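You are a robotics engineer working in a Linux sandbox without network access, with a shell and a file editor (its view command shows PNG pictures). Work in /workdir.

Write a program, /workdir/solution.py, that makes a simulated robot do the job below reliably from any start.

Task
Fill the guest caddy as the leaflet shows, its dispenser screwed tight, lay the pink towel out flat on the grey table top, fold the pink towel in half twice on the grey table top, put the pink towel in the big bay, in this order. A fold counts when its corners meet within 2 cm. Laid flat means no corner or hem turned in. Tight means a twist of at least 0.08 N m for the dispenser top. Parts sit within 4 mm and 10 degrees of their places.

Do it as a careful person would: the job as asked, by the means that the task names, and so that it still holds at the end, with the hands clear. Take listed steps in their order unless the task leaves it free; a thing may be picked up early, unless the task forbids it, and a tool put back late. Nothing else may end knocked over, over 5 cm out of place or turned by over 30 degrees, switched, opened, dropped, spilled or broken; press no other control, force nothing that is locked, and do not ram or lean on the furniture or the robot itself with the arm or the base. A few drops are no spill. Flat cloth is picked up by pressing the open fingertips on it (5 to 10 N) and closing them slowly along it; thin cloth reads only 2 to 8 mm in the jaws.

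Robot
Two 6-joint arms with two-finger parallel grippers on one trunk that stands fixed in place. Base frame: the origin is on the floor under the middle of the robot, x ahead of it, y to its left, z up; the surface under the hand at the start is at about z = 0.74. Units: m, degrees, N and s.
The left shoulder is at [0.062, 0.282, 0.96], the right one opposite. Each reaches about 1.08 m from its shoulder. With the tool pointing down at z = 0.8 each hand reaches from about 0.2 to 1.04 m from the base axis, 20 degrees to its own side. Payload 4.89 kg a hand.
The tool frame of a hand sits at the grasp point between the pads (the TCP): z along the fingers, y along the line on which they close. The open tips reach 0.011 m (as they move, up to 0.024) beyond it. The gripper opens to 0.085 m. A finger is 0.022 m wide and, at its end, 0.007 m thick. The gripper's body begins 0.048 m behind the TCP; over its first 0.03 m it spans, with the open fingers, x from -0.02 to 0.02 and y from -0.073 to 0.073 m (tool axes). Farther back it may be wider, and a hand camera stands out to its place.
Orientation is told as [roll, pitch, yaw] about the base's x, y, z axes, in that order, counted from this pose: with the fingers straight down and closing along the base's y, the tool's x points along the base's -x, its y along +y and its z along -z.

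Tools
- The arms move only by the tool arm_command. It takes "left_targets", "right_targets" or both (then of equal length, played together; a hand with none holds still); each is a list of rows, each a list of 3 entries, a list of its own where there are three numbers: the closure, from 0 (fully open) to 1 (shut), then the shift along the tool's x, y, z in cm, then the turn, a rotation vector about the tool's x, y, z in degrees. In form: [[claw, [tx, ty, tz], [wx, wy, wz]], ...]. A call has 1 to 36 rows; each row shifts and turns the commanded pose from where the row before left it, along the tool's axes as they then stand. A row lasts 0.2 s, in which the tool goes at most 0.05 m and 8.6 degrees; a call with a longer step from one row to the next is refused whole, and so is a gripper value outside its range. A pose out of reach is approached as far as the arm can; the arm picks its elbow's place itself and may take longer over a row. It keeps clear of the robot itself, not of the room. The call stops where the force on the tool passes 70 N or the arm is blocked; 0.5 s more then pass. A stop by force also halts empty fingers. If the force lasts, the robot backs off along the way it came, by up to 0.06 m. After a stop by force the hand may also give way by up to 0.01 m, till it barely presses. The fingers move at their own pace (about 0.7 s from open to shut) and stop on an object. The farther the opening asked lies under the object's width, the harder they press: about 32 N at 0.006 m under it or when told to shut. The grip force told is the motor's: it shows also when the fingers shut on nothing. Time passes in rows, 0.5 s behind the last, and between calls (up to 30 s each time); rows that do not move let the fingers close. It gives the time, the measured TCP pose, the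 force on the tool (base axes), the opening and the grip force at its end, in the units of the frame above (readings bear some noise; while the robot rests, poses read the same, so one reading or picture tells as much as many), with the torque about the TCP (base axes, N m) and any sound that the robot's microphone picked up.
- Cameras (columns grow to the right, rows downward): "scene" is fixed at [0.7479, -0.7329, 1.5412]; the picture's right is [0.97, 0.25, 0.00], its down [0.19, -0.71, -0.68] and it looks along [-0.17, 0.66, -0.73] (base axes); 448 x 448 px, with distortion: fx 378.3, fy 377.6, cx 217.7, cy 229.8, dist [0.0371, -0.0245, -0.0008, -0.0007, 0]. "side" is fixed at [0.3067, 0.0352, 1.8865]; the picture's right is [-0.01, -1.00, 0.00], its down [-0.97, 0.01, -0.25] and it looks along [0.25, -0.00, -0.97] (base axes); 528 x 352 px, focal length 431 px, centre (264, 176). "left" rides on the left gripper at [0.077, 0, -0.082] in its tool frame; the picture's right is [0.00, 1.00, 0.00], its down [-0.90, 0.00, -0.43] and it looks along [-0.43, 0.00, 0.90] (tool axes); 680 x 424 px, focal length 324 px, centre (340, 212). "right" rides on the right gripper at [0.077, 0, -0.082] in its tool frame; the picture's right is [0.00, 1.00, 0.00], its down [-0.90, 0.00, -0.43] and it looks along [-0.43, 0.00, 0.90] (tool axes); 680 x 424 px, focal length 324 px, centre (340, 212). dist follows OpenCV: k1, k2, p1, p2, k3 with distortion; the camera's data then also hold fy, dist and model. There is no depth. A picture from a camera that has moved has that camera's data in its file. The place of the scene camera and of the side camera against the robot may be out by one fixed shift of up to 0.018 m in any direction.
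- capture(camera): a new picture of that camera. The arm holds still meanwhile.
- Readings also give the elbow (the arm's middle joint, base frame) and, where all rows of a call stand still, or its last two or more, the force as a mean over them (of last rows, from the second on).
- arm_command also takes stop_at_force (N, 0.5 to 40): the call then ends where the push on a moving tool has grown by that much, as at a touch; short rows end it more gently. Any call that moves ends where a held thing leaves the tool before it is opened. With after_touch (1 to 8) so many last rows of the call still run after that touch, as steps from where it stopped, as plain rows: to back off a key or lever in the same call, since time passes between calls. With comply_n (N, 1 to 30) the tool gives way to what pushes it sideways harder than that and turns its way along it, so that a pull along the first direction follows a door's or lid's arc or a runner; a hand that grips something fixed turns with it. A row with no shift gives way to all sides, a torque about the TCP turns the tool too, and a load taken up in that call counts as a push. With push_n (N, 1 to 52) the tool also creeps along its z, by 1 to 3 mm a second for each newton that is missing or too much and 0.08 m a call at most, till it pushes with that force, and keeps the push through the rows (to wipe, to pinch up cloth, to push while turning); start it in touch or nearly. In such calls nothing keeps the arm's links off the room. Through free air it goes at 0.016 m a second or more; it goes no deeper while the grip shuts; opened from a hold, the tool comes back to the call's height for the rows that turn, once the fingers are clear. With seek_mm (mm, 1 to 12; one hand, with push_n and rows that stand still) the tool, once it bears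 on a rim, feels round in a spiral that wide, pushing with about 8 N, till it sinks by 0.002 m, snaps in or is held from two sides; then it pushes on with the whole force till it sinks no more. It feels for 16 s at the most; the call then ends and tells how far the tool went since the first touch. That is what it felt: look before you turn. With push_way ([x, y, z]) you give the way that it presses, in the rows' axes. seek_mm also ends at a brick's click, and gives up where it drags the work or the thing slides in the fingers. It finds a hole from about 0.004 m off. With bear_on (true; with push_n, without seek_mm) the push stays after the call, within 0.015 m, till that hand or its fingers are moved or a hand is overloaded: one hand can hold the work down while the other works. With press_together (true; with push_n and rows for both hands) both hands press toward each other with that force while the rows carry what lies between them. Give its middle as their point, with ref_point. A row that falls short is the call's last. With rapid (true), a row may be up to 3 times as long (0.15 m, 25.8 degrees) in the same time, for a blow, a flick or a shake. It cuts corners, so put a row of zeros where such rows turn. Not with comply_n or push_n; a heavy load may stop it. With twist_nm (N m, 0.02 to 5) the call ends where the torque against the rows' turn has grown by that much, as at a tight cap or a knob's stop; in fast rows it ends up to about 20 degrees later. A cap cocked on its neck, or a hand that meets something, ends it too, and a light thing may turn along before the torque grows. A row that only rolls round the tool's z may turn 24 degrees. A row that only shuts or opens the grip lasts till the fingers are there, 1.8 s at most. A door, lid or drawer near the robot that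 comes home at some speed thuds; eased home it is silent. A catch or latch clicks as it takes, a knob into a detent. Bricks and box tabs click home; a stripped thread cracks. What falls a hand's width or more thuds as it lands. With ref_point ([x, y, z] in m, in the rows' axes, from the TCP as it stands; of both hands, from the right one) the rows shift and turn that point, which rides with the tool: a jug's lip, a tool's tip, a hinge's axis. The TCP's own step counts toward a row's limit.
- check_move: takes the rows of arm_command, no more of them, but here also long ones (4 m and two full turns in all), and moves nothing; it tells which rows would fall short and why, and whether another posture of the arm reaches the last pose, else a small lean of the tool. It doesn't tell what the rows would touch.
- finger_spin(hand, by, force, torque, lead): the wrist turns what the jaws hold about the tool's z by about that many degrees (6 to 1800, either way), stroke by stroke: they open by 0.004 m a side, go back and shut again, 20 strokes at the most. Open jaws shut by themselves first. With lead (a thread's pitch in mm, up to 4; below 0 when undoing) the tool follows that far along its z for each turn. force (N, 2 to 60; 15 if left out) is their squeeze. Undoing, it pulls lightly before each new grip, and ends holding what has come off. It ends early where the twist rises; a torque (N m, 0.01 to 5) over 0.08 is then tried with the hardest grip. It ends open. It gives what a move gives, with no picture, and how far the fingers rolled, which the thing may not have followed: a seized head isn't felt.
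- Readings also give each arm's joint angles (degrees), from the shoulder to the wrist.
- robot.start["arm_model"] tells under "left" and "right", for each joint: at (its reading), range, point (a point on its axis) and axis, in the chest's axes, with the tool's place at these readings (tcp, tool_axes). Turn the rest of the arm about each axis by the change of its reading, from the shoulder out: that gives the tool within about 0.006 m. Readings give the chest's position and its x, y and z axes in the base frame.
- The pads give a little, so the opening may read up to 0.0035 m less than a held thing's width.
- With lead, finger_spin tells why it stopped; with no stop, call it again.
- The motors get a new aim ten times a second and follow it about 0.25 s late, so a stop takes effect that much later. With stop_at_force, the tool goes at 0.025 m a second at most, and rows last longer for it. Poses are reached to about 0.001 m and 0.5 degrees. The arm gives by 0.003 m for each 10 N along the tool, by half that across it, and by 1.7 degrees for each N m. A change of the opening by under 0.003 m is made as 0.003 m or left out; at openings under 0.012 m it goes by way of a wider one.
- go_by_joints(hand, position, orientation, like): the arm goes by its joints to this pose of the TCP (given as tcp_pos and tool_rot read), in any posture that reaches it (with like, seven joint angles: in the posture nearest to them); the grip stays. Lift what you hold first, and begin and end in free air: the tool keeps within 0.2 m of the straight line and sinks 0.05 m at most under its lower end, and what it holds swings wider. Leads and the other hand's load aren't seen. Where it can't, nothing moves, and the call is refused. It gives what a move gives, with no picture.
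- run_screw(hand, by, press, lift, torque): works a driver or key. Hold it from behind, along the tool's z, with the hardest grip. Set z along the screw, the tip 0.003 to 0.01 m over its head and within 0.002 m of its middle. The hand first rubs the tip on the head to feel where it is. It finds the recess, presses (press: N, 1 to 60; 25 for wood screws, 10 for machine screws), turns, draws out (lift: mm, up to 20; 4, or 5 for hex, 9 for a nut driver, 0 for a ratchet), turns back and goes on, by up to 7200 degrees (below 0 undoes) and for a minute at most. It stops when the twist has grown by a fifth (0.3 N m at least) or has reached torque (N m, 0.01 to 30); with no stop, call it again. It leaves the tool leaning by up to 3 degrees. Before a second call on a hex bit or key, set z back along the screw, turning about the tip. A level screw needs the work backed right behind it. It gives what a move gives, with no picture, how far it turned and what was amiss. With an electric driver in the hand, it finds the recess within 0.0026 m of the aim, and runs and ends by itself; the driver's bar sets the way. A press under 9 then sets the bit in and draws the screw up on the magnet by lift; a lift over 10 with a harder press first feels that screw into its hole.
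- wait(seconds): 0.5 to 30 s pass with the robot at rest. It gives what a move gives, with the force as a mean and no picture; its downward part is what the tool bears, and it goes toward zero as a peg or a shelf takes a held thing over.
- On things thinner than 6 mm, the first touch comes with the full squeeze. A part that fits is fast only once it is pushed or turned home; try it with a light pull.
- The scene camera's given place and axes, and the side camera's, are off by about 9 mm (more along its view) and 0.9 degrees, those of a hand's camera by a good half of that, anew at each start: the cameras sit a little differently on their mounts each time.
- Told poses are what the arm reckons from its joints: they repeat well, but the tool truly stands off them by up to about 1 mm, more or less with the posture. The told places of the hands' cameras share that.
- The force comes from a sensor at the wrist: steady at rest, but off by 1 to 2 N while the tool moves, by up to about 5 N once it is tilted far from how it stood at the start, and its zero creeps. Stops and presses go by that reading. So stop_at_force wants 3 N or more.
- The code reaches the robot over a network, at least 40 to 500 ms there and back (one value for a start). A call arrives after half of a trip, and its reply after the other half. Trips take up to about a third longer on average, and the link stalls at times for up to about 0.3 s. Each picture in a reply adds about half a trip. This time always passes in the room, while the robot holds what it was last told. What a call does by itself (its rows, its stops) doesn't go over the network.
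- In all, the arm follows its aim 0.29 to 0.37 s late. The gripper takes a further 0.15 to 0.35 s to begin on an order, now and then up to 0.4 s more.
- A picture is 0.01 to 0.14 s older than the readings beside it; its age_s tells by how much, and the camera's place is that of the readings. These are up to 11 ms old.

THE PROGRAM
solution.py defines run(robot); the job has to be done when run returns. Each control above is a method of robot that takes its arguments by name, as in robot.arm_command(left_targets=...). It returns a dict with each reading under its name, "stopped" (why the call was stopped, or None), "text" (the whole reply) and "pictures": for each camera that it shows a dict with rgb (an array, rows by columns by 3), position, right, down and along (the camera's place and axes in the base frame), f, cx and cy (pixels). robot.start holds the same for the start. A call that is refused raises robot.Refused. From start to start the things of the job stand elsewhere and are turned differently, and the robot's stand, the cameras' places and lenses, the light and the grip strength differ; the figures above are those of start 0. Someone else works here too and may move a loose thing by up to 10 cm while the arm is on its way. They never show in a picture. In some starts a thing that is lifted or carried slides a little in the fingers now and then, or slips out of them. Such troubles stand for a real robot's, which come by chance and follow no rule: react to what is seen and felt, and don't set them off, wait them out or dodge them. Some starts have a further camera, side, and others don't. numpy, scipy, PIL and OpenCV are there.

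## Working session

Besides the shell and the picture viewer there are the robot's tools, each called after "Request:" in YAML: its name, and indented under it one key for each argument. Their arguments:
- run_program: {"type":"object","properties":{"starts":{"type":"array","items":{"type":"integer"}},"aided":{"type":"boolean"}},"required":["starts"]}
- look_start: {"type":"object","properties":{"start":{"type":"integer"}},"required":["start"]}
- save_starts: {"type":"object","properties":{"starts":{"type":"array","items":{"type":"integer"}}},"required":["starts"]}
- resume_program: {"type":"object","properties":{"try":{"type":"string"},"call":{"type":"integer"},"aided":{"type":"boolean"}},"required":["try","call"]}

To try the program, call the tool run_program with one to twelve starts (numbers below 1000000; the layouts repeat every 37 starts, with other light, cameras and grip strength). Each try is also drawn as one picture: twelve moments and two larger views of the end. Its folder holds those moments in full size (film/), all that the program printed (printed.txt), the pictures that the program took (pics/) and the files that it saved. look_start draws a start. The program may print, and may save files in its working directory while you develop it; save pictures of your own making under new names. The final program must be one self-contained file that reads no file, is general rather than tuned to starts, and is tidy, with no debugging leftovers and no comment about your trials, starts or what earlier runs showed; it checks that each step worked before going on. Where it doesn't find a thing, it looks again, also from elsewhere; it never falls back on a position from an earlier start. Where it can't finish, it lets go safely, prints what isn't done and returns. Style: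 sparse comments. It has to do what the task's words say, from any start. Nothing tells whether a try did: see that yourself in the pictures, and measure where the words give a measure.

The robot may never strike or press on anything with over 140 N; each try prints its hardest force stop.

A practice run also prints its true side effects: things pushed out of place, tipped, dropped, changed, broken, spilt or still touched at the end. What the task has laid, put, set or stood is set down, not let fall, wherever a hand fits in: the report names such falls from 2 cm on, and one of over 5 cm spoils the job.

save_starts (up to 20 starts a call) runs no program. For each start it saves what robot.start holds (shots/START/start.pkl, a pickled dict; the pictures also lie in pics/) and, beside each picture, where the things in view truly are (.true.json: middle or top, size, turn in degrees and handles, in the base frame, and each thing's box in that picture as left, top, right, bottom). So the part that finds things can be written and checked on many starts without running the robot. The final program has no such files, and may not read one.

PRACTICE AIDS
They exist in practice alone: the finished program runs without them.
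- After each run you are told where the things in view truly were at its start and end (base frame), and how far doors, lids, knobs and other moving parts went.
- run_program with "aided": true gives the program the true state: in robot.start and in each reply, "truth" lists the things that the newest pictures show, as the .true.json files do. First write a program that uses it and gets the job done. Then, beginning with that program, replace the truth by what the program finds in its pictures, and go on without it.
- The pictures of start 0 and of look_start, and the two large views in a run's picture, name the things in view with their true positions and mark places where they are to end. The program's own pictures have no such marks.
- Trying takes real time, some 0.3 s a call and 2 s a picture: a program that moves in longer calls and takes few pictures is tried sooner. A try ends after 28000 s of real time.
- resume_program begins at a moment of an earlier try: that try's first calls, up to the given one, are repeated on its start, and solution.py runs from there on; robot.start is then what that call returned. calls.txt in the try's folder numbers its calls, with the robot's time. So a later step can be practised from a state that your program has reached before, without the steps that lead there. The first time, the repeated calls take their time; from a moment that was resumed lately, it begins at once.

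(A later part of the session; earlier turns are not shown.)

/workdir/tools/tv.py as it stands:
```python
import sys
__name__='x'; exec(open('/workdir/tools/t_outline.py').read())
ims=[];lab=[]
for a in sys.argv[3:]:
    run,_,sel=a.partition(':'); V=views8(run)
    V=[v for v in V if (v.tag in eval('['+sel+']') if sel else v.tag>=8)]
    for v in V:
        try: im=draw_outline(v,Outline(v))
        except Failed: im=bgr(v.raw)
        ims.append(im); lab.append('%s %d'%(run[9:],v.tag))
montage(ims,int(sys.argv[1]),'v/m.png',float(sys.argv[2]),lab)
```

```bash
cd /workdir; cat src/a_base.py src/a_dbg.py src/b_arm.py
```

```text
import math

import cv2
import numpy as np
from scipy.ndimage import gaussian_filter1d, minimum_filter1d
from scipy.spatial import ConvexHull
from scipy.spatial.transform import Rotation

DOWN = np.diag([-1.0, 1.0, -1.0])
UP = np.array([0.0, 0.0, 1.0])
TABLE = 0.74


def vec(*a):
    return np.array(a, float)


def unit(v):
    v = np.asarray(v, float)
    return v / (np.linalg.norm(v) + 1e-12)


def norm(v):
    return float(np.linalg.norm(v))


def rot(v):
    """Rotation matrix of a rotation vector in degrees."""
    return cv2.Rodrigues(np.radians(np.asarray(v, float)))[0]


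def rotvec(R):
    return Rotation.from_matrix(R).as_rotvec(degrees=True)


def rz(a):
    return rot([0, 0, a])


def heading(a):
    return vec(math.cos(math.radians(a)), math.sin(math.radians(a)), 0)


def bearing(v):
    return math.degrees(math.atan2(v[1], v[0]))


def wrap(a, period=360.0):
    return (a + period / 2) % period - period / 2


def at(p, z):
    return vec(p[0], p[1], z)


def tool(yaw=0.0, pitch=0.0, roll=0.0):
    """Tool axes: fingers down, then rolled, pitched and turned about the base axes."""
    return rz(yaw) @ rot([0, pitch, 0]) @ rot([roll, 0, 0]) @ DOWN


def yaw_of(R):
    """The yaw of tool axes, whichever way they lean."""
    return math.degrees(math.atan2(-R[1, 0] - R[0, 1], R[1, 1] - R[0, 0]))


def angle(a, b):
    return math.degrees(math.acos(np.clip(unit(a) @ unit(b), -1, 1)))


class Pose:
    def __init__(self, p, R=None):
        self.p, self.R = np.array(p, float), np.eye(3) if R is None else R

    def __call__(self, *x):
        return np.asarray(x[0] if len(x) == 1 else x, float) @ self.R.T + self.p

    def __matmul__(self, other):
        return Pose(self(other.p), self.R @ other.R)

    def __add__(self, shift):
        return Pose(self.p + shift, self.R)

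    def inverse(self):
        return Pose(-self.R.T @ self.p, self.R.T)

    @property
    def yaw(self):
        return bearing(self.R[:, 0])

    @property
    def tilt(self):
        return angle(self.R[:, 2], UP)


class Failed(Exception):
    """A step did not work."""

import time, pickle
T0 = time.time()
_LOG = open('log.txt', 'w')
TRUTH = {}
NOW = [0.0]
NAMES = {'bottle': 'square dispenser bottle', 'jar': 'round guest jar', 'lid': 'wooden jar lid', 'holder': 'oblong soap holder', 'soap': 'yellow guest soap', 'pump': 'dispenser top', 'caddy': 'guest caddy'}
def _f(x):
    if isinstance(x, np.ndarray): return str(np.round(x, 1 if np.abs(x).max() > 3 else 3).tolist()).replace(' ', '')
    return '%.3f' % x if isinstance(x, (float, np.floating)) else x
def log(*a):
    print('%4.0f' % NOW[0], *[_f(x) for x in a], file=_LOG, flush=True)
def show(B, tag, h, goal=None):
    NOW[0] = B.reply['time_s']
    log(tag, h.side[0], h.p if goal is None else 'off ' + str(((h.p - goal) * 1000).round(1)), 'yaw %.0f' % yaw_of(h.R), 'F', h.force.round(1), 'gap %.1f' % (h.gap * 1000), (B.reply['stopped'] or '')[:160])
_N = [0]
def keep(job, hand, reply):
    NOW[0] = job.body.reply['time_s']
    t = {t['name']: t for t in reply.get('truth', [])}
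    TRUTH.clear(); TRUTH.update(t)
    p = dict(reply['pictures'][hand.side]); p['png'] = cv2.imencode('.png', p.pop('rgb'))[1]
    p.update(tag=_N[0], cam=hand.side, truth=t, tool=(hand.p, hand.R, hand.gap), time=NOW[0], fix=(hand.mount['fix'].p, hand.mount['fix'].R, hand.mount.get('grey')),
             parts={n: (q.p, q.R) for n, q in list(job.room.parts.items()) + [(k, getattr(job.room, k)) for k in ('caddy', 'board', 'leaflet')] if q})
    with open('views.pkl', 'ab') as f: pickle.dump(p, f)
    log('pic', _N[0], hand.side[0]); _N[0] += 1
def err(name, pose):
    t = TRUTH.get(NAMES[name])
    if not t: return ''
    s = CADDY if name == 'caddy' else SHAPES[name]
    return 'err %s tilt %.0f/%s' % (((pose((s.low + s.high) / 2) - t['centre']) * 1000).round(1), pose.tilt, t['tilt'])
def probe(job):
    pass
V = {}
def towel_truth(tag=''):
    t = TRUTH.get('pink towel')
    if t:
        c = np.array(t['own_corners'])
        log('  T' + tag, c, t['lies_open'], t['top_z'], 'sides', np.array([norm(c[i] - c[(i + 1) % 4]) for i in range(4)]))
def towel_log(o):
    towel_truth()
    pose, half = o.box()
    log('  O', pose.p[:2], '%.1f' % pose.yaw, 2 * half, 'area %.3f' % (o.area / LONG / SHORT), 'whole' if o.whole else 'cut', 'FLAT' if o.is_flat() else '', ' '.join('%s:%.1f' % (_f(c.tip[:2]), c.fault) for c in o.corners if c.fault < 3))
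def peek(job):
    r = job.robot.capture(camera='scene')
    TRUTH.clear(); TRUTH.update({t['name']: t for t in r.get('truth', [])}); towel_truth('p')


def tip_reach(gap):
    """How far the finger tips stand beyond the TCP at an opening."""
    return float(np.interp(gap, [0, 0.021, 0.0425, 0.059, 0.072, 0.0852], [0.0244, 0.0246, 0.0227, 0.0193, 0.016, 0.0114]))


def claw_for(gap):
    return float(np.clip(1 - gap / 0.0852, 0, 1))


class Hand:
    """Latest readings and the kinematics of one arm."""

    def __init__(self, side, start):
        self.side = side
        self.sign = 1 if side == 'left' else -1
        self.claw, self.held, self.cloth = 0.0, None, 1
        self.mount = {'fix': Pose([0, 0, 0]), 'known': False}
        model = start['arm_model'][side]
        chest, axes = vec(*start['chest position']), np.array(start['chest axes']).T
        used = [k for k, a in enumerate(model['axis']) if norm(a) > 0.5]
        self.used = used
        self.q0 = np.array(model['at'])[used]
        self.limits = np.array(model['range'])[used]
        self.points = np.array(model['point'])[used] @ axes.T + chest
        self.axes = np.array([unit(axes @ model['axis'][k]) for k in used])
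        self.read(start)
        self.p0, self.R0 = self.p, self.R

    def read(self, reply):
        s = self.side
        roll, pitch, yaw = reply[s + '_tool_rot']
        self.p, self.R = vec(*reply[s + '_tcp_pos']), tool(yaw, pitch, roll)
        self.force = vec(*reply.get(s + '_mean force', reply[s + '_ft_force']))
        self.torque = vec(*reply[s + '_torque'])
        self.gap = reply[s + '_finger_gap']
        self.q = np.array(reply[s + '_joint angles'])[self.used]

    @property
    def pose(self):
        return Pose(self.p, self.R)

    def chain(self, q):
        R, t = np.eye(3), np.zeros(3)
        points, axes = [], []
        for a, c, dq in zip(self.axes, self.points, q - self.q0):
            points.append(R @ c + t)
            axes.append(R @ a)
            J = rot(a * dq)
            R, t = R @ J, R @ (c - J @ c) + t
        return R @ self.p0 + t, R @ self.R0, np.array(points), np.array(axes)

    def swing(self, p):
        return bearing(p - self.points[0]) - bearing(self.p0 - self.points[0])

    def solve(self, pose):
        """The joint angles and the joints' places for a pose, or None."""
        q = self.q0.copy()
        swing = self.swing(pose(0, 0, -0.24))
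        q[0] += swing * self.axes[0, 2]
        q[5] = wrap(q[5] + (yaw_of(pose.R) - yaw_of(self.R0) - swing) * self.axes[5, 2])
        for _ in range(25):
            p, R, points, axes = self.chain(q)
            e = np.r_[pose.p - p, 0.3 * np.radians(rotvec(pose.R @ R.T))]
            if norm(e) < 1e-3:
                return q, points
            J = np.c_[np.cross(axes, p - points), 0.3 * axes].T
            dq = np.degrees(J.T @ np.linalg.solve(J @ J.T + 1e-4 * np.eye(6), e))
            q += dq * min(1, 25 / (np.abs(dq).max() + 1e-9))
        return None

    def reaches(self, pose):
        """Whether the arm takes this pose with ease, its wrist clear of the table and of the trunk."""
        solved = self.solve(pose)
        if not solved or pose.p[0] < 0.22:
            return False
        q, points = solved
        return bool((q > self.limits[:, 0] + 6).all() and (q < self.limits[:, 1] - 6).all() and q[2] > 20
                    and abs(q[4] - 90) < 68 and points[3, 2] > TABLE + 0.09 and norm((points[5] - points[0])[:2]) > 0.225)

    def balls(self, pose):
        """Balls (x, y, z, radius) that cover the hand, the wrist and the forearm at a pose."""
        balls = [(*pose(p), r) for *p, r in ((0, 0, -0.24, 0.06), (0, 0, -0.16, 0.05), (0, -0.035, -0.075, 0.04), (0, 0.035, -0.075, 0.04),
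                                             (0.075, 0, -0.087, 0.035), (0, 0, -0.01, 0.035))]
        solved = self.solve(pose)
        if solved:
            elbow, first, second = solved[1][2:5]
            balls += [(*p, 0.06) for p in (second, first, 0.75 * first + 0.25 * elbow, 0.5 * (first + elbow))]
        return np.array(balls)

    def eased(self, p, R, axis=None):
        """These tool axes, leaned as little as the arm needs to reach p."""
        if axis is None:
            axis = unit(np.cross(UP, p - self.points[0]))
        for lean in (0, 12, -12, 24, -24, 36, -36, 48, -48):
            if self.reaches(Pose(p, rot(axis * lean) @ R)):
                return rot(axis * lean) @ R
        raise Failed('a pose is out of reach')

    def sweep(self, start, goal, shares):
        """Poses between two others, turning the way round that the wrist allows."""
        yaws = [wrap(yaw_of(q.R) - self.swing(q.p)) + self.swing(q.p) for q in (start, goal)]
        ends = [rz(-y) @ q.R for y, q in zip(yaws, (start, goal))]
        spin = rotvec(ends[1] @ ends[0].T)
        return [Pose(start.p + t * (goal.p - start.p), rz(yaws[0] + t * (yaws[1] - yaws[0])) @ rot(t * spin) @ ends[0]) for t in shares]


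class Body:
    """Both arms: turns lists of way points (position, axes, claw) into rows."""

    def __init__(self, robot):
        self.robot = robot
        self.left, self.right = Hand('left', robot.start), Hand('right', robot.start)
        self.reply = robot.start

    def call(self, name, **args):
        self.reply = getattr(self.robot, name)(**args)
        self.left.read(self.reply)
        self.right.read(self.reply)
        return self.reply

    def apart(self, poses):
        """The free distance between the arms; a hand without a pose stands where it is."""
        a, b = (h.balls(poses.get(h, h.pose)) for h in (self.left, self.right))
        return (np.linalg.norm(a[:, None, :3] - b[:, :3], axis=2) - a[:, 3:] - b[:, 3]).min()

    def rows(self, paths, step, turn):
        state = {h: (h.p, h.R, h.claw) for h in paths}
        rows = {h: [] for h in paths}
        for k in range(len(next(iter(paths.values())))):
            legs, n = {}, 1
            for h, path in paths.items():
                p, R, claw = state[h]
                goal = tuple(path[k]) + (None,) * (3 - len(path[k]))
                state[h] = tuple(old if new is None else new for old, new in zip(state[h], goal))
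                legs[h] = (state[h][0] - p, R, rotvec(R.T @ state[h][1]))
                n = max(n, math.ceil(norm(legs[h][0]) / step), math.ceil(norm(legs[h][2]) / turn))
            for h, (shift, R, spin) in legs.items():
                for _ in range(n):
                    rows[h].append([float(state[h][2]), (R.T @ shift * 100 / n).tolist(), (spin / n).tolist()])
                    R = R @ rot(spin / n)
        return rows

    def play(self, paths, step=0.048, turn=8.4, **options):
        """Run way points for one or both hands; returns why it stopped, or None."""
        rows = self.rows(paths, step, turn)
        poses = {h: h.pose for h in paths}
        least = min(0.015, self.apart(poses) - 0.005)
        for k, row in enumerate(zip(*rows.values())):
            poses = {h: q @ Pose(vec(*r[1]) / 100, rot(r[2])) for (h, q), r in zip(poses.items(), row)}
            if (len(rows[next(iter(rows))]) - k) % 2 and self.apart(poses) < least:
                raise Failed('the arms would meet')
        for k in range(0, len(next(iter(rows.values()))), 36):
            part = {h.side + '_targets': r[k:k + 36] for h, r in rows.items()}
            reply = self.call('arm_command', **part, **options)
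            for h, r in rows.items():
                h.claw = r[k:k + 36][-1][0]
            if reply['stopped']:
                return reply['stopped']
        return None

    def go(self, hand, *path, **options):
        return self.play({hand: path}, **options)
```

```bash
cd /workdir; for s in 16 90 33 91 128 202; do echo == $s; grep -v "carry\|pic \|lever\|press\|stretch" runs/013_start$s/log.txt | cut -c1-170 | awk 'NR>3' | head -24; done
```

```text
== 16
  29   T [[0.499,-0.278,0.744],[0.577,-0.151,0.759],[0.609,-0.058,0.744],[0.458,-0.243,0.797]] 0.310 0.797 sides [0.15,0.099,0.245,0.076]
  29   O [0.484,-0.14] -26.8 [0.187,0.255] area 0.309 whole  [0.61,-0.06]:0.9 [0.437,-0.053]:1.4 [0.357,-0.18]:0.9
  41 pinch l off [ 0.5 -0.1 -5.2] yaw -65 F [-0.9,-1.0,7.4] gap 3.0 
  47   Tp [[0.52,-0.342,0.766],[0.5,-0.44,0.869],[0.483,-0.344,1.246],[0.437,-0.3,1.031]] 0.100 1.258 sides [0.144,0.389,0.224,0.281]
  54   T [[0.527,-0.22,0.747],[0.36,-0.102,0.743],[0.481,0.088,1.008],[0.571,0.092,0.78]] 0.350 1.017 sides [0.205,0.348,0.245,0.317]
  54   O [0.47,-0.033] -4.1 [0.205,0.363] area 0.431 cut  [0.527,-0.22]:0.6 [0.563,-0.182]:2.3 [0.36,-0.103]:0.7
  54 trailing [0.527,-0.22,0.743] 0.563 0.410
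  66 pinch r off [ 0.7  0.2 -4.8] yaw 3 F [1.1,0.6,7.6] gap 2.7 
  72 diagonal 0.478 -1.000
  72   Tp [[0.482,-0.421,1.016],[0.491,-0.275,0.821],[0.481,0.058,1.019],[0.523,-0.119,0.859]] 0.270 1.028 sides [0.244,0.388,0.242,0.343]
  85   T [[0.352,-0.401,0.75],[0.523,-0.243,0.744],[0.352,0.057,0.77],[0.506,-0.113,0.746]] 0.530 0.789 sides [0.233,0.346,0.231,0.327]
  85   O [0.441,-0.159] -0.5 [0.162,0.495] area 0.389 cut  [0.524,-0.245]:0.8 [0.507,-0.113]:0.6
  85 flap -1
  98 pinch r off [ 0.3  0.6 -5.7] yaw 88 F [-0.7,-0.6,7.4] gap 3.4 
 105 edge length 0.360
 105   Tp [[0.563,-0.353,0.784],[0.649,-0.361,1.015],[0.651,-0.003,1.013],[0.685,-0.221,0.982]] 0.210 1.026 sides [0.247,0.358,0.223,0.267]
 105   Tp [[0.631,-0.372,0.776],[0.65,-0.361,1.016],[0.651,-0.004,1.013],[0.683,-0.226,0.995]] 0.170 1.027 sides [0.241,0.357,0.225,0.268]
 121   T [[0.606,-0.366,0.743],[0.365,-0.37,0.769],[0.371,0.002,0.748],[0.397,-0.231,0.766]] 0.510 0.786 sides [0.242,0.373,0.235,0.25]
 121   O [0.48,-0.183] 0.6 [0.255,0.385] area 0.522 whole  [0.606,-0.369]:0.9
 121 FAILED a pose is out of reach
 128   T [[0.606,-0.366,0.743],[0.365,-0.37,0.769],[0.371,0.002,0.748],[0.397,-0.231,0.766]] 0.510 0.786 sides [0.242,0.373,0.235,0.25]
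 128   O [0.48,-0.182] 0.7 [0.255,0.386] area 0.523 whole  [0.607,-0.369]:0.5
 128 FAILED a pose is out of reach
 135   T [[0.606,-0.366,0.743],[0.365,-0.37,0.769],[0.371,0.002,0.748],[0.397,-0.231,0.766]] 0.510 0.786 sides [0.242,0.373,0.235,0.25]
== 90
  26   T [[0.499,-0.278,0.744],[0.577,-0.151,0.759],[0.609,-0.058,0.744],[0.458,-0.243,0.797]] 0.310 0.797 sides [0.15,0.099,0.245,0.076]
  26   O [0.484,-0.139] -26.9 [0.188,0.256] area 0.310 whole  [0.609,-0.058]:0.9 [0.435,-0.053]:1.3 [0.356,-0.181]:0.8
  43 pinch l off [-0.4 -0.4 -5.6] yaw -65 F [0.7,0.3,7.2] gap 0.0 
  50   T [[0.499,-0.278,0.744],[0.585,-0.158,0.757],[0.61,-0.052,0.743],[0.459,-0.243,0.796]] 0.310 0.796 sides [0.148,0.11,0.249,0.074]
  50   O [0.496,-0.136] -33.2 [0.189,0.264] area 0.322 whole  [0.587,-0.158]:2.6 [0.609,-0.052]:0.7 [0.436,-0.05]:1.4 [0.357,-0.174]:0.8
  72 pinch l off [-1.4 -0.5 -7.1] yaw -60 F [0.3,-0.8,7.2] gap 6.1 
  78   Tp [[0.454,-0.291,0.764],[0.47,-0.441,0.865],[0.481,-0.341,1.25],[0.487,-0.276,1.019]] 0.110 1.260 sides [0.182,0.398,0.24,0.258]
  84   T [[0.554,-0.236,0.743],[0.504,-0.083,0.743],[0.482,0.088,1.009],[0.546,0.073,0.773]] 0.370 1.017 sides [0.161,0.317,0.245,0.311]
  84   O [0.484,-0.063] 7.2 [0.175,0.359] area 0.452 cut  [0.555,-0.237]:0.8
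  84 trailing [0.555,-0.237,0.743] 0.769 0.427
 100 pinch r off [ 0.6  0.9 -5.8] yaw 25 F [-0.5,0.8,7.4] gap 5.4 
 106 diagonal 0.483 1.000
 106   Tp [[0.479,-0.424,1.019],[0.472,-0.278,0.808],[0.484,0.06,1.019],[0.527,-0.099,0.829]] 0.260 1.032 sides [0.257,0.399,0.251,0.38]
 118   T [[0.349,-0.419,0.753],[0.526,-0.271,0.743],[0.355,0.06,0.77],[0.548,-0.09,0.747]] 0.580 0.779 sides [0.231,0.374,0.246,0.385]
 118   O [0.456,-0.161] -0.2 [0.183,0.484] area 0.464 cut  [0.528,-0.273]:0.6 [0.55,-0.088]:0.6
 118 flap -1
 136 pinch r off [-1.7  0.9 -6.5] yaw 78 F [-0.3,-0.0,7.2] gap 6.5 
 143 edge length 0.356
 143   Tp [[0.576,-0.365,0.784],[0.649,-0.361,1.018],[0.654,-0.004,1.014],[0.694,-0.206,0.918]] 0.190 1.030 sides [0.245,0.357,0.227,0.239]
 154   T [[0.571,-0.401,0.749],[0.345,-0.372,0.757],[0.385,-0.006,0.747],[0.492,-0.217,0.761]] 0.380 0.781 sides [0.228,0.368,0.237,0.201]
 154   O [0.471,-0.199] -3.9 [0.231,0.394] area 0.389 whole  [0.571,-0.403]:2.9
 154 FAILED a pose is out of reach
 161   T [[0.571,-0.401,0.749],[0.345,-0.372,0.757],[0.385,-0.006,0.747],[0.492,-0.217,0.761]] 0.380 0.781 sides [0.228,0.368,0.237,0.201]
 161   O [0.471,-0.199] -3.9 [0.232,0.394] area 0.390 whole  
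== 33
  25   T [[0.656,-0.345,0.745],[0.737,-0.185,0.743],[0.746,-0.079,0.745],[0.595,-0.276,0.79]] 0.350 0.790 sides [0.179,0.106,0.252,0.103]
  25   O [0.623,-0.179] -26.5 [0.212,0.287] area 0.359 whole  [0.584,-0.323]:2.4 [0.659,-0.349]:1.4 [0.74,-0.185]:0.9 [0.747,-0.079]:0.7 [0.557,-0.08]:1.2 [0.491,-0.2]:1.
  42 pinch l off [ 0.1 -0.8 -4.2] yaw -55 F [-1.0,-0.6,7.2] gap 4.1 
  48   Tp [[0.584,-0.244,0.758],[0.547,-0.404,0.873],[0.595,-0.291,1.246],[0.564,-0.223,1.015]] 0.100 1.257 sides [0.2,0.393,0.243,0.259]
  48   Tp [[0.637,-0.267,0.76],[0.498,-0.35,0.869],[0.595,-0.291,1.246],[0.64,-0.205,1.018]] 0.110 1.257 sides [0.195,0.394,0.248,0.265]
  57   T [[0.669,-0.161,0.743],[0.572,-0.12,0.749],[0.596,0.138,1.006],[0.677,0.116,0.773]] 0.310 1.015 sides [0.105,0.365,0.248,0.279]
  57   O [0.607,0.017] -8.9 [0.191,0.329] area 0.361 cut  [0.491,-0.093]:0.7 [0.67,-0.161]:0.8 [0.686,0.149]:2.4
  57 trailing [0.67,-0.161,0.743] 0.777 0.407
  72 pinch r off [ 0.2  1.3 -5.4] yaw 26 F [-0.4,1.2,7.2] gap 4.3 
  78 diagonal 0.480 1.000
  78   Tp [[0.594,-0.373,1.016],[0.576,-0.216,0.812],[0.597,0.109,1.016],[0.633,-0.049,0.819]] 0.230 1.025 sides [0.258,0.384,0.255,0.381]
  90   T [[0.487,-0.355,0.77],[0.673,-0.189,0.743],[0.492,0.11,0.768],[0.679,-0.032,0.744]] 0.580 0.784 sides [0.251,0.35,0.236,0.377]
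  90   O [0.591,-0.109] -0.1 [0.176,0.462] area 0.456 cut  [0.675,-0.189]:0.8 [0.681,-0.03]:0.8
  90 flap -1
 106 pinch r off [-0.3  0.1 -5.5] yaw 88 F [-1.8,0.0,7.4] gap 4.3 
 113 edge length 0.362
 113   Tp [[0.726,-0.334,0.779],[0.788,-0.312,1.014],[0.791,0.049,1.013],[0.826,-0.168,0.909]] 0.220 1.023 sides [0.244,0.361,0.243,0.233]
 124   T [[0.716,-0.341,0.744],[0.503,-0.325,0.768],[0.49,0.053,0.762],[0.609,-0.168,0.757]] 0.430 0.775 sides [0.215,0.378,0.251,0.204]
 124   O [0.603,-0.141] 0.1 [0.239,0.408] area 0.437 whole  
 140 pinch l off [ 0.6  0.7 -1.1] yaw 43 F [1.7,-1.1,7.2] gap 3.1 
 146   Tp [[0.598,-0.359,0.754],[0.597,-0.302,0.842],[0.592,-0.291,1.253],[0.571,-0.344,1.004]] 0.070 1.253 sides [0.105,0.411,0.255,0.252]
 146   Tp [[0.6,-0.359,0.752],[0.575,-0.288,0.843],[0.593,-0.291,1.254],[0.539,-0.315,1.006]] 0.090 1.254 sides [0.118,0.411,0.255,0.265]
 155   T [[0.584,-0.219,0.749],[0.497,-0.035,0.748],[0.596,0.138,1.016],[0.612,0.105,0.773]] 0.310 1.016 sides [0.204,0.334,0.246,0.326]
 155   O [0.587,-0.016] -11.4 [0.17,0.397] area 0.379 cut  [0.494,-0.034]:0.9
== 91
  26   T [[0.567,-0.34,0.745],[0.612,-0.237,0.751],[0.643,-0.104,0.743],[0.534,-0.307,0.8]] 0.300 0.800 sides [0.113,0.137,0.237,0.072]
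  26   O [0.542,-0.203] -28.8 [0.19,0.269] area 0.305 whole  [0.597,-0.301]:3.0 [0.62,-0.223]:2.3 [0.643,-0.103]:0.9 [0.468,-0.136]:1.4 [0.401,-0.259]:0.9
  43 pinch l off [-0.8 -0.8 -5.7] yaw -55 F [-0.5,-0.9,7.4] gap 5.3 
  49   Tp [[0.546,-0.323,0.767],[0.579,-0.462,0.874],[0.539,-0.342,1.252],[0.482,-0.361,1.038]] 0.100 1.263 sides [0.178,0.399,0.222,0.281]
  56   T [[0.596,-0.214,0.745],[0.427,-0.108,0.743],[0.541,0.087,1.01],[0.621,0.106,0.781]] 0.350 1.021 sides [0.2,0.35,0.243,0.323]
  56   O [0.527,-0.048] 1.6 [0.206,0.331] area 0.395 cut  [0.425,-0.106]:0.7 [0.596,-0.213]:0.6 [0.633,-0.178]:2.3
  56 trailing [0.596,-0.213,0.743] 0.589 0.405
  67 pinch r off [ 0.6  0.5 -4.7] yaw -2 F [-0.4,-0.1,7.4] gap 0.0 
  73   T [[0.6,-0.213,0.743],[0.428,-0.106,0.743],[0.541,0.087,1.01],[0.622,0.108,0.782]] 0.350 1.021 sides [0.203,0.348,0.243,0.324]
  73   O [0.53,-0.044] 1.6 [0.206,0.335] area 0.401 cut  [0.427,-0.104]:0.7 [0.601,-0.211]:0.8 [0.636,-0.175]:2.2
  89 pinch r off [ 1.2  1.5 -4.8] yaw 0 F [0.1,-0.5,7.2] gap 0.0 
  94   T [[0.603,-0.212,0.744],[0.43,-0.105,0.743],[0.541,0.087,1.01],[0.621,0.109,0.782]] 0.350 1.021 sides [0.203,0.347,0.243,0.324]
  94   O [0.532,-0.046] 2.5 [0.207,0.334] area 0.399 cut  [0.429,-0.104]:0.8 [0.604,-0.212]:0.6 [0.64,-0.175]:2.1
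 106 pinch r off [-0.   3.6 -5.5] yaw 1 F [-0.7,0.6,7.4] gap 3.3 
 112 diagonal 0.476 -1.000
 112   Tp [[0.539,-0.422,1.017],[0.553,-0.27,0.81],[0.542,0.055,1.022],[0.569,-0.1,0.84]] 0.210 1.033 sides [0.257,0.388,0.241,0.369]
 124   T [[0.422,-0.412,0.753],[0.62,-0.246,0.745],[0.444,0.056,0.773],[0.612,-0.099,0.746]] 0.570 0.791 sides [0.259,0.351,0.23,0.366]
 124   O [0.542,-0.161] -0.7 [0.158,0.461] area 0.371 cut  [0.622,-0.246]:0.7 [0.614,-0.097]:0.8
 124 flap -1
 140 pinch r off [-1.2  0.5 -5.7] yaw 86 F [-1.2,-0.2,7.4] gap 5.6 
 147 edge length 0.349
 147   Tp [[0.66,-0.353,0.785],[0.745,-0.356,1.017],[0.748,-0.008,1.015],[0.784,-0.219,0.952]] 0.200 1.030 sides [0.247,0.348,0.223,0.247]
 147   Tp [[0.67,-0.348,0.781],[0.745,-0.356,1.017],[0.747,-0.008,1.016],[0.79,-0.221,0.956]] 0.190 1.030 sides [0.248,0.348,0.225,0.247]
 162   T [[0.644,-0.376,0.747],[0.439,-0.381,0.747],[0.435,0.0,0.757],[0.513,-0.223,0.756]] 0.420 0.777 sides [0.205,0.381,0.236,0.202]
== 128
  26   T [[0.567,-0.34,0.745],[0.612,-0.237,0.751],[0.643,-0.104,0.743],[0.534,-0.307,0.8]] 0.300 0.800 sides [0.113,0.137,0.237,0.072]
  26   O [0.542,-0.204] -28.8 [0.19,0.269] area 0.305 whole  [0.62,-0.223]:2.6 [0.643,-0.104]:1.1 [0.468,-0.138]:1.7 [0.401,-0.26]:0.7
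  42 pinch l off [ 0.1  0.2 -5.4] yaw -55 F [-0.2,-1.6,7.2] gap 5.3 
  48 FAILED the towel was lost or caught (stopped in row 15 (left hand): the held thing left the tool; the commanded pose is now the measured one)
  56   T [[0.564,-0.347,0.744],[0.677,-0.284,0.743],[0.659,-0.239,0.753],[0.622,-0.324,0.749]] 0.170 0.835 sides [0.129,0.049,0.093,0.063]
  56   O [0.59,-0.309] 26.0 [0.193,0.129] area 0.180 whole  [0.529,-0.395]:2.3 [0.664,-0.244]:2.1
  71 pinch l off [ 0.1 -0.7  0.9] yaw -39 F [-0.2,-1.7,6.0] gap 0.0 
  78   T [[0.556,-0.353,0.746],[0.672,-0.288,0.743],[0.671,-0.237,0.743],[0.612,-0.336,0.745]] 0.190 0.831 sides [0.133,0.051,0.115,0.059]
  78   O [0.59,-0.322] 15.8 [0.204,0.15] area 0.218 whole  [0.536,-0.414]:3.0 [0.673,-0.236]:0.8
  96 pinch l off [ 0.1 -1.4 -4. ] yaw -37 F [-0.2,-1.3,7.2] gap 6.0 
 103   Tp [[0.471,-0.391,0.773],[0.606,-0.344,0.882],[0.534,-0.342,1.247],[0.578,-0.341,0.994]] 0.120 1.258 sides [0.18,0.372,0.257,0.251]
 103   Tp [[0.467,-0.343,0.768],[0.615,-0.325,0.884],[0.534,-0.342,1.247],[0.556,-0.383,0.997]] 0.130 1.259 sides [0.189,0.372,0.254,0.249]
 113   T [[0.466,-0.241,0.754],[0.597,-0.021,0.743],[0.535,0.089,1.007],[0.568,0.053,0.773]] 0.300 1.021 sides [0.256,0.293,0.239,0.312]
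 113   O [0.517,-0.059] 7.1 [0.168,0.346] area 0.389 cut  [0.462,-0.238]:2.8
 113 trailing [0.462,-0.238,0.743] 2.769 0.428
 120   Tp [[0.539,-0.412,0.777],[0.584,-0.292,0.89],[0.535,-0.345,1.247],[0.528,-0.316,0.992]] 0.110 1.260 sides [0.171,0.364,0.257,0.236]
 120   Tp [[0.492,-0.4,0.774],[0.611,-0.367,0.891],[0.537,-0.345,1.247],[0.559,-0.349,0.991]] 0.100 1.260 sides [0.17,0.364,0.257,0.233]
 129   T [[0.473,-0.244,0.758],[0.595,-0.032,0.743],[0.535,0.086,1.007],[0.565,0.041,0.773]] 0.310 1.023 sides [0.245,0.295,0.24,0.3]
 129   O [0.517,-0.064] 6.0 [0.168,0.346] area 0.414 cut  
 129 trailing [0.468,-0.243,0.743] 4.192 0.431
 136   Tp [[0.455,-0.37,0.766],[0.606,-0.407,0.886],[0.538,-0.341,1.244],[0.574,-0.366,0.991]] 0.100 1.255 sides [0.196,0.37,0.257,0.255]
 136   Tp [[0.467,-0.325,0.762],[0.61,-0.368,0.879],[0.539,-0.341,1.244],[0.572,-0.391,0.995]] 0.130 1.255 sides [0.19,0.373,0.256,0.264]
 146   T [[0.461,-0.217,0.758],[0.604,-0.016,0.743],[0.535,0.092,1.007],[0.564,0.043,0.775]] 0.290 1.023 sides [0.247,0.293,0.239,0.28]
 146   O [0.521,-0.049] 3.7 [0.169,0.322] area 0.355 cut  
== 202
  31   T [[0.567,-0.34,0.745],[0.612,-0.237,0.751],[0.643,-0.104,0.743],[0.534,-0.307,0.8]] 0.300 0.800 sides [0.113,0.137,0.237,0.072]
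  31   O [0.54,-0.205] -28.6 [0.19,0.269] area 0.305 whole  [0.597,-0.302]:2.8 [0.618,-0.224]:2.4 [0.642,-0.105]:1.0 [0.466,-0.139]:1.5 [0.399,-0.262]:1.0
  49 pinch l off [ 0.2 -0.4 -5.5] yaw -54 F [-0.6,0.2,7.0] gap 4.4 
  50 FAILED the towel was lost or caught (stopped in row 4 (left hand): the held thing left the tool; the commanded pose is now the measured one)
  58   T [[0.567,-0.34,0.746],[0.612,-0.237,0.75],[0.637,-0.105,0.743],[0.533,-0.306,0.8]] 0.310 0.800 sides [0.112,0.135,0.233,0.072]
  58   O [0.542,-0.207] -30.5 [0.192,0.265] area 0.309 whole  [0.62,-0.224]:2.6 [0.636,-0.106]:1.1 [0.469,-0.136]:1.4 [0.4,-0.255]:0.7
  71 pinch l off [-0.1 -0.2 -4.6] yaw -51 F [0.3,0.5,7.3] gap 0.0 
  78   T [[0.567,-0.34,0.746],[0.612,-0.237,0.75],[0.642,-0.102,0.743],[0.533,-0.306,0.8]] 0.310 0.800 sides [0.112,0.138,0.238,0.072]
  78   O [0.543,-0.204] -30.8 [0.193,0.272] area 0.315 whole  [0.619,-0.228]:3.0 [0.641,-0.1]:1.0 [0.469,-0.135]:1.5 [0.399,-0.255]:0.8
  95 pinch l off [-0.9 -0.8 -5.7] yaw -54 F [-0.7,0.3,7.2] gap 5.2 
 102   Tp [[0.583,-0.288,0.76],[0.599,-0.393,0.862],[0.545,-0.342,1.248],[0.571,-0.275,1.03]] 0.090 1.260 sides [0.147,0.393,0.23,0.271]
 102   Tp [[0.574,-0.292,0.758],[0.532,-0.411,0.857],[0.545,-0.341,1.249],[0.572,-0.253,1.038]] 0.100 1.260 sides [0.16,0.398,0.23,0.283]
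 113   T [[0.577,-0.223,0.743],[0.555,-0.151,0.752],[0.545,0.089,1.008],[0.543,0.092,0.771]] 0.400 1.020 sides [0.076,0.351,0.237,0.318]
 113   O [0.561,-0.045] -9.8 [0.206,0.346] area 0.469 cut  [0.576,-0.225]:0.9 [0.439,-0.143]:1.5
 113 trailing [0.576,-0.225,0.743] 0.888 0.413
 125 pinch r off [ 0.2  1.3 -6.1] yaw 17 F [-0.5,1.1,7.7] gap 4.0 
 132 diagonal 0.480 1.000
 132   Tp [[0.544,-0.423,1.018],[0.536,-0.276,0.803],[0.547,0.059,1.017],[0.58,-0.102,0.831]] 0.220 1.032 sides [0.261,0.398,0.248,0.373]
 145   T [[0.435,-0.407,0.765],[0.637,-0.256,0.745],[0.447,0.059,0.768],[0.645,-0.089,0.747]] 0.590 0.780 sides [0.253,0.369,0.248,0.382]
 145   O [0.552,-0.164] -0.4 [0.183,0.467] area 0.485 cut  [0.637,-0.257]:0.6 [0.646,-0.087]:0.7
 145 flap -1
 163 pinch r off [-1.3  0.4 -6.3] yaw 86 F [-1.1,-0.2,7.4] gap 6.0 
 170 edge length 0.363
 170   Tp [[0.691,-0.379,0.78],[0.75,-0.37,1.017],[0.749,0.001,1.014],[0.8,-0.201,0.928]] 0.210 1.028 sides [0.244,0.371,0.225,0.256]
```

```bash
cd /workdir; python tools/tv.py 4 0.56 013_start107 013_start16:8,9,10,11,12,13 2>&1 | tail -1; ls runs/013_start107 runs/013_start107/film
```

```text
runs/013_start107:
calls.txt
film
film.png
log.txt
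pics
printed.txt
solution.py
views.pkl

runs/013_start107/film:
00_0s.png
01_18s.png
02_46s.png
03_56s.png
04_78s.png
05_84s.png
06_117s.png
07_135s.png
08_155s.png
09_181s.png
10_206s.png
11_222s.png
```

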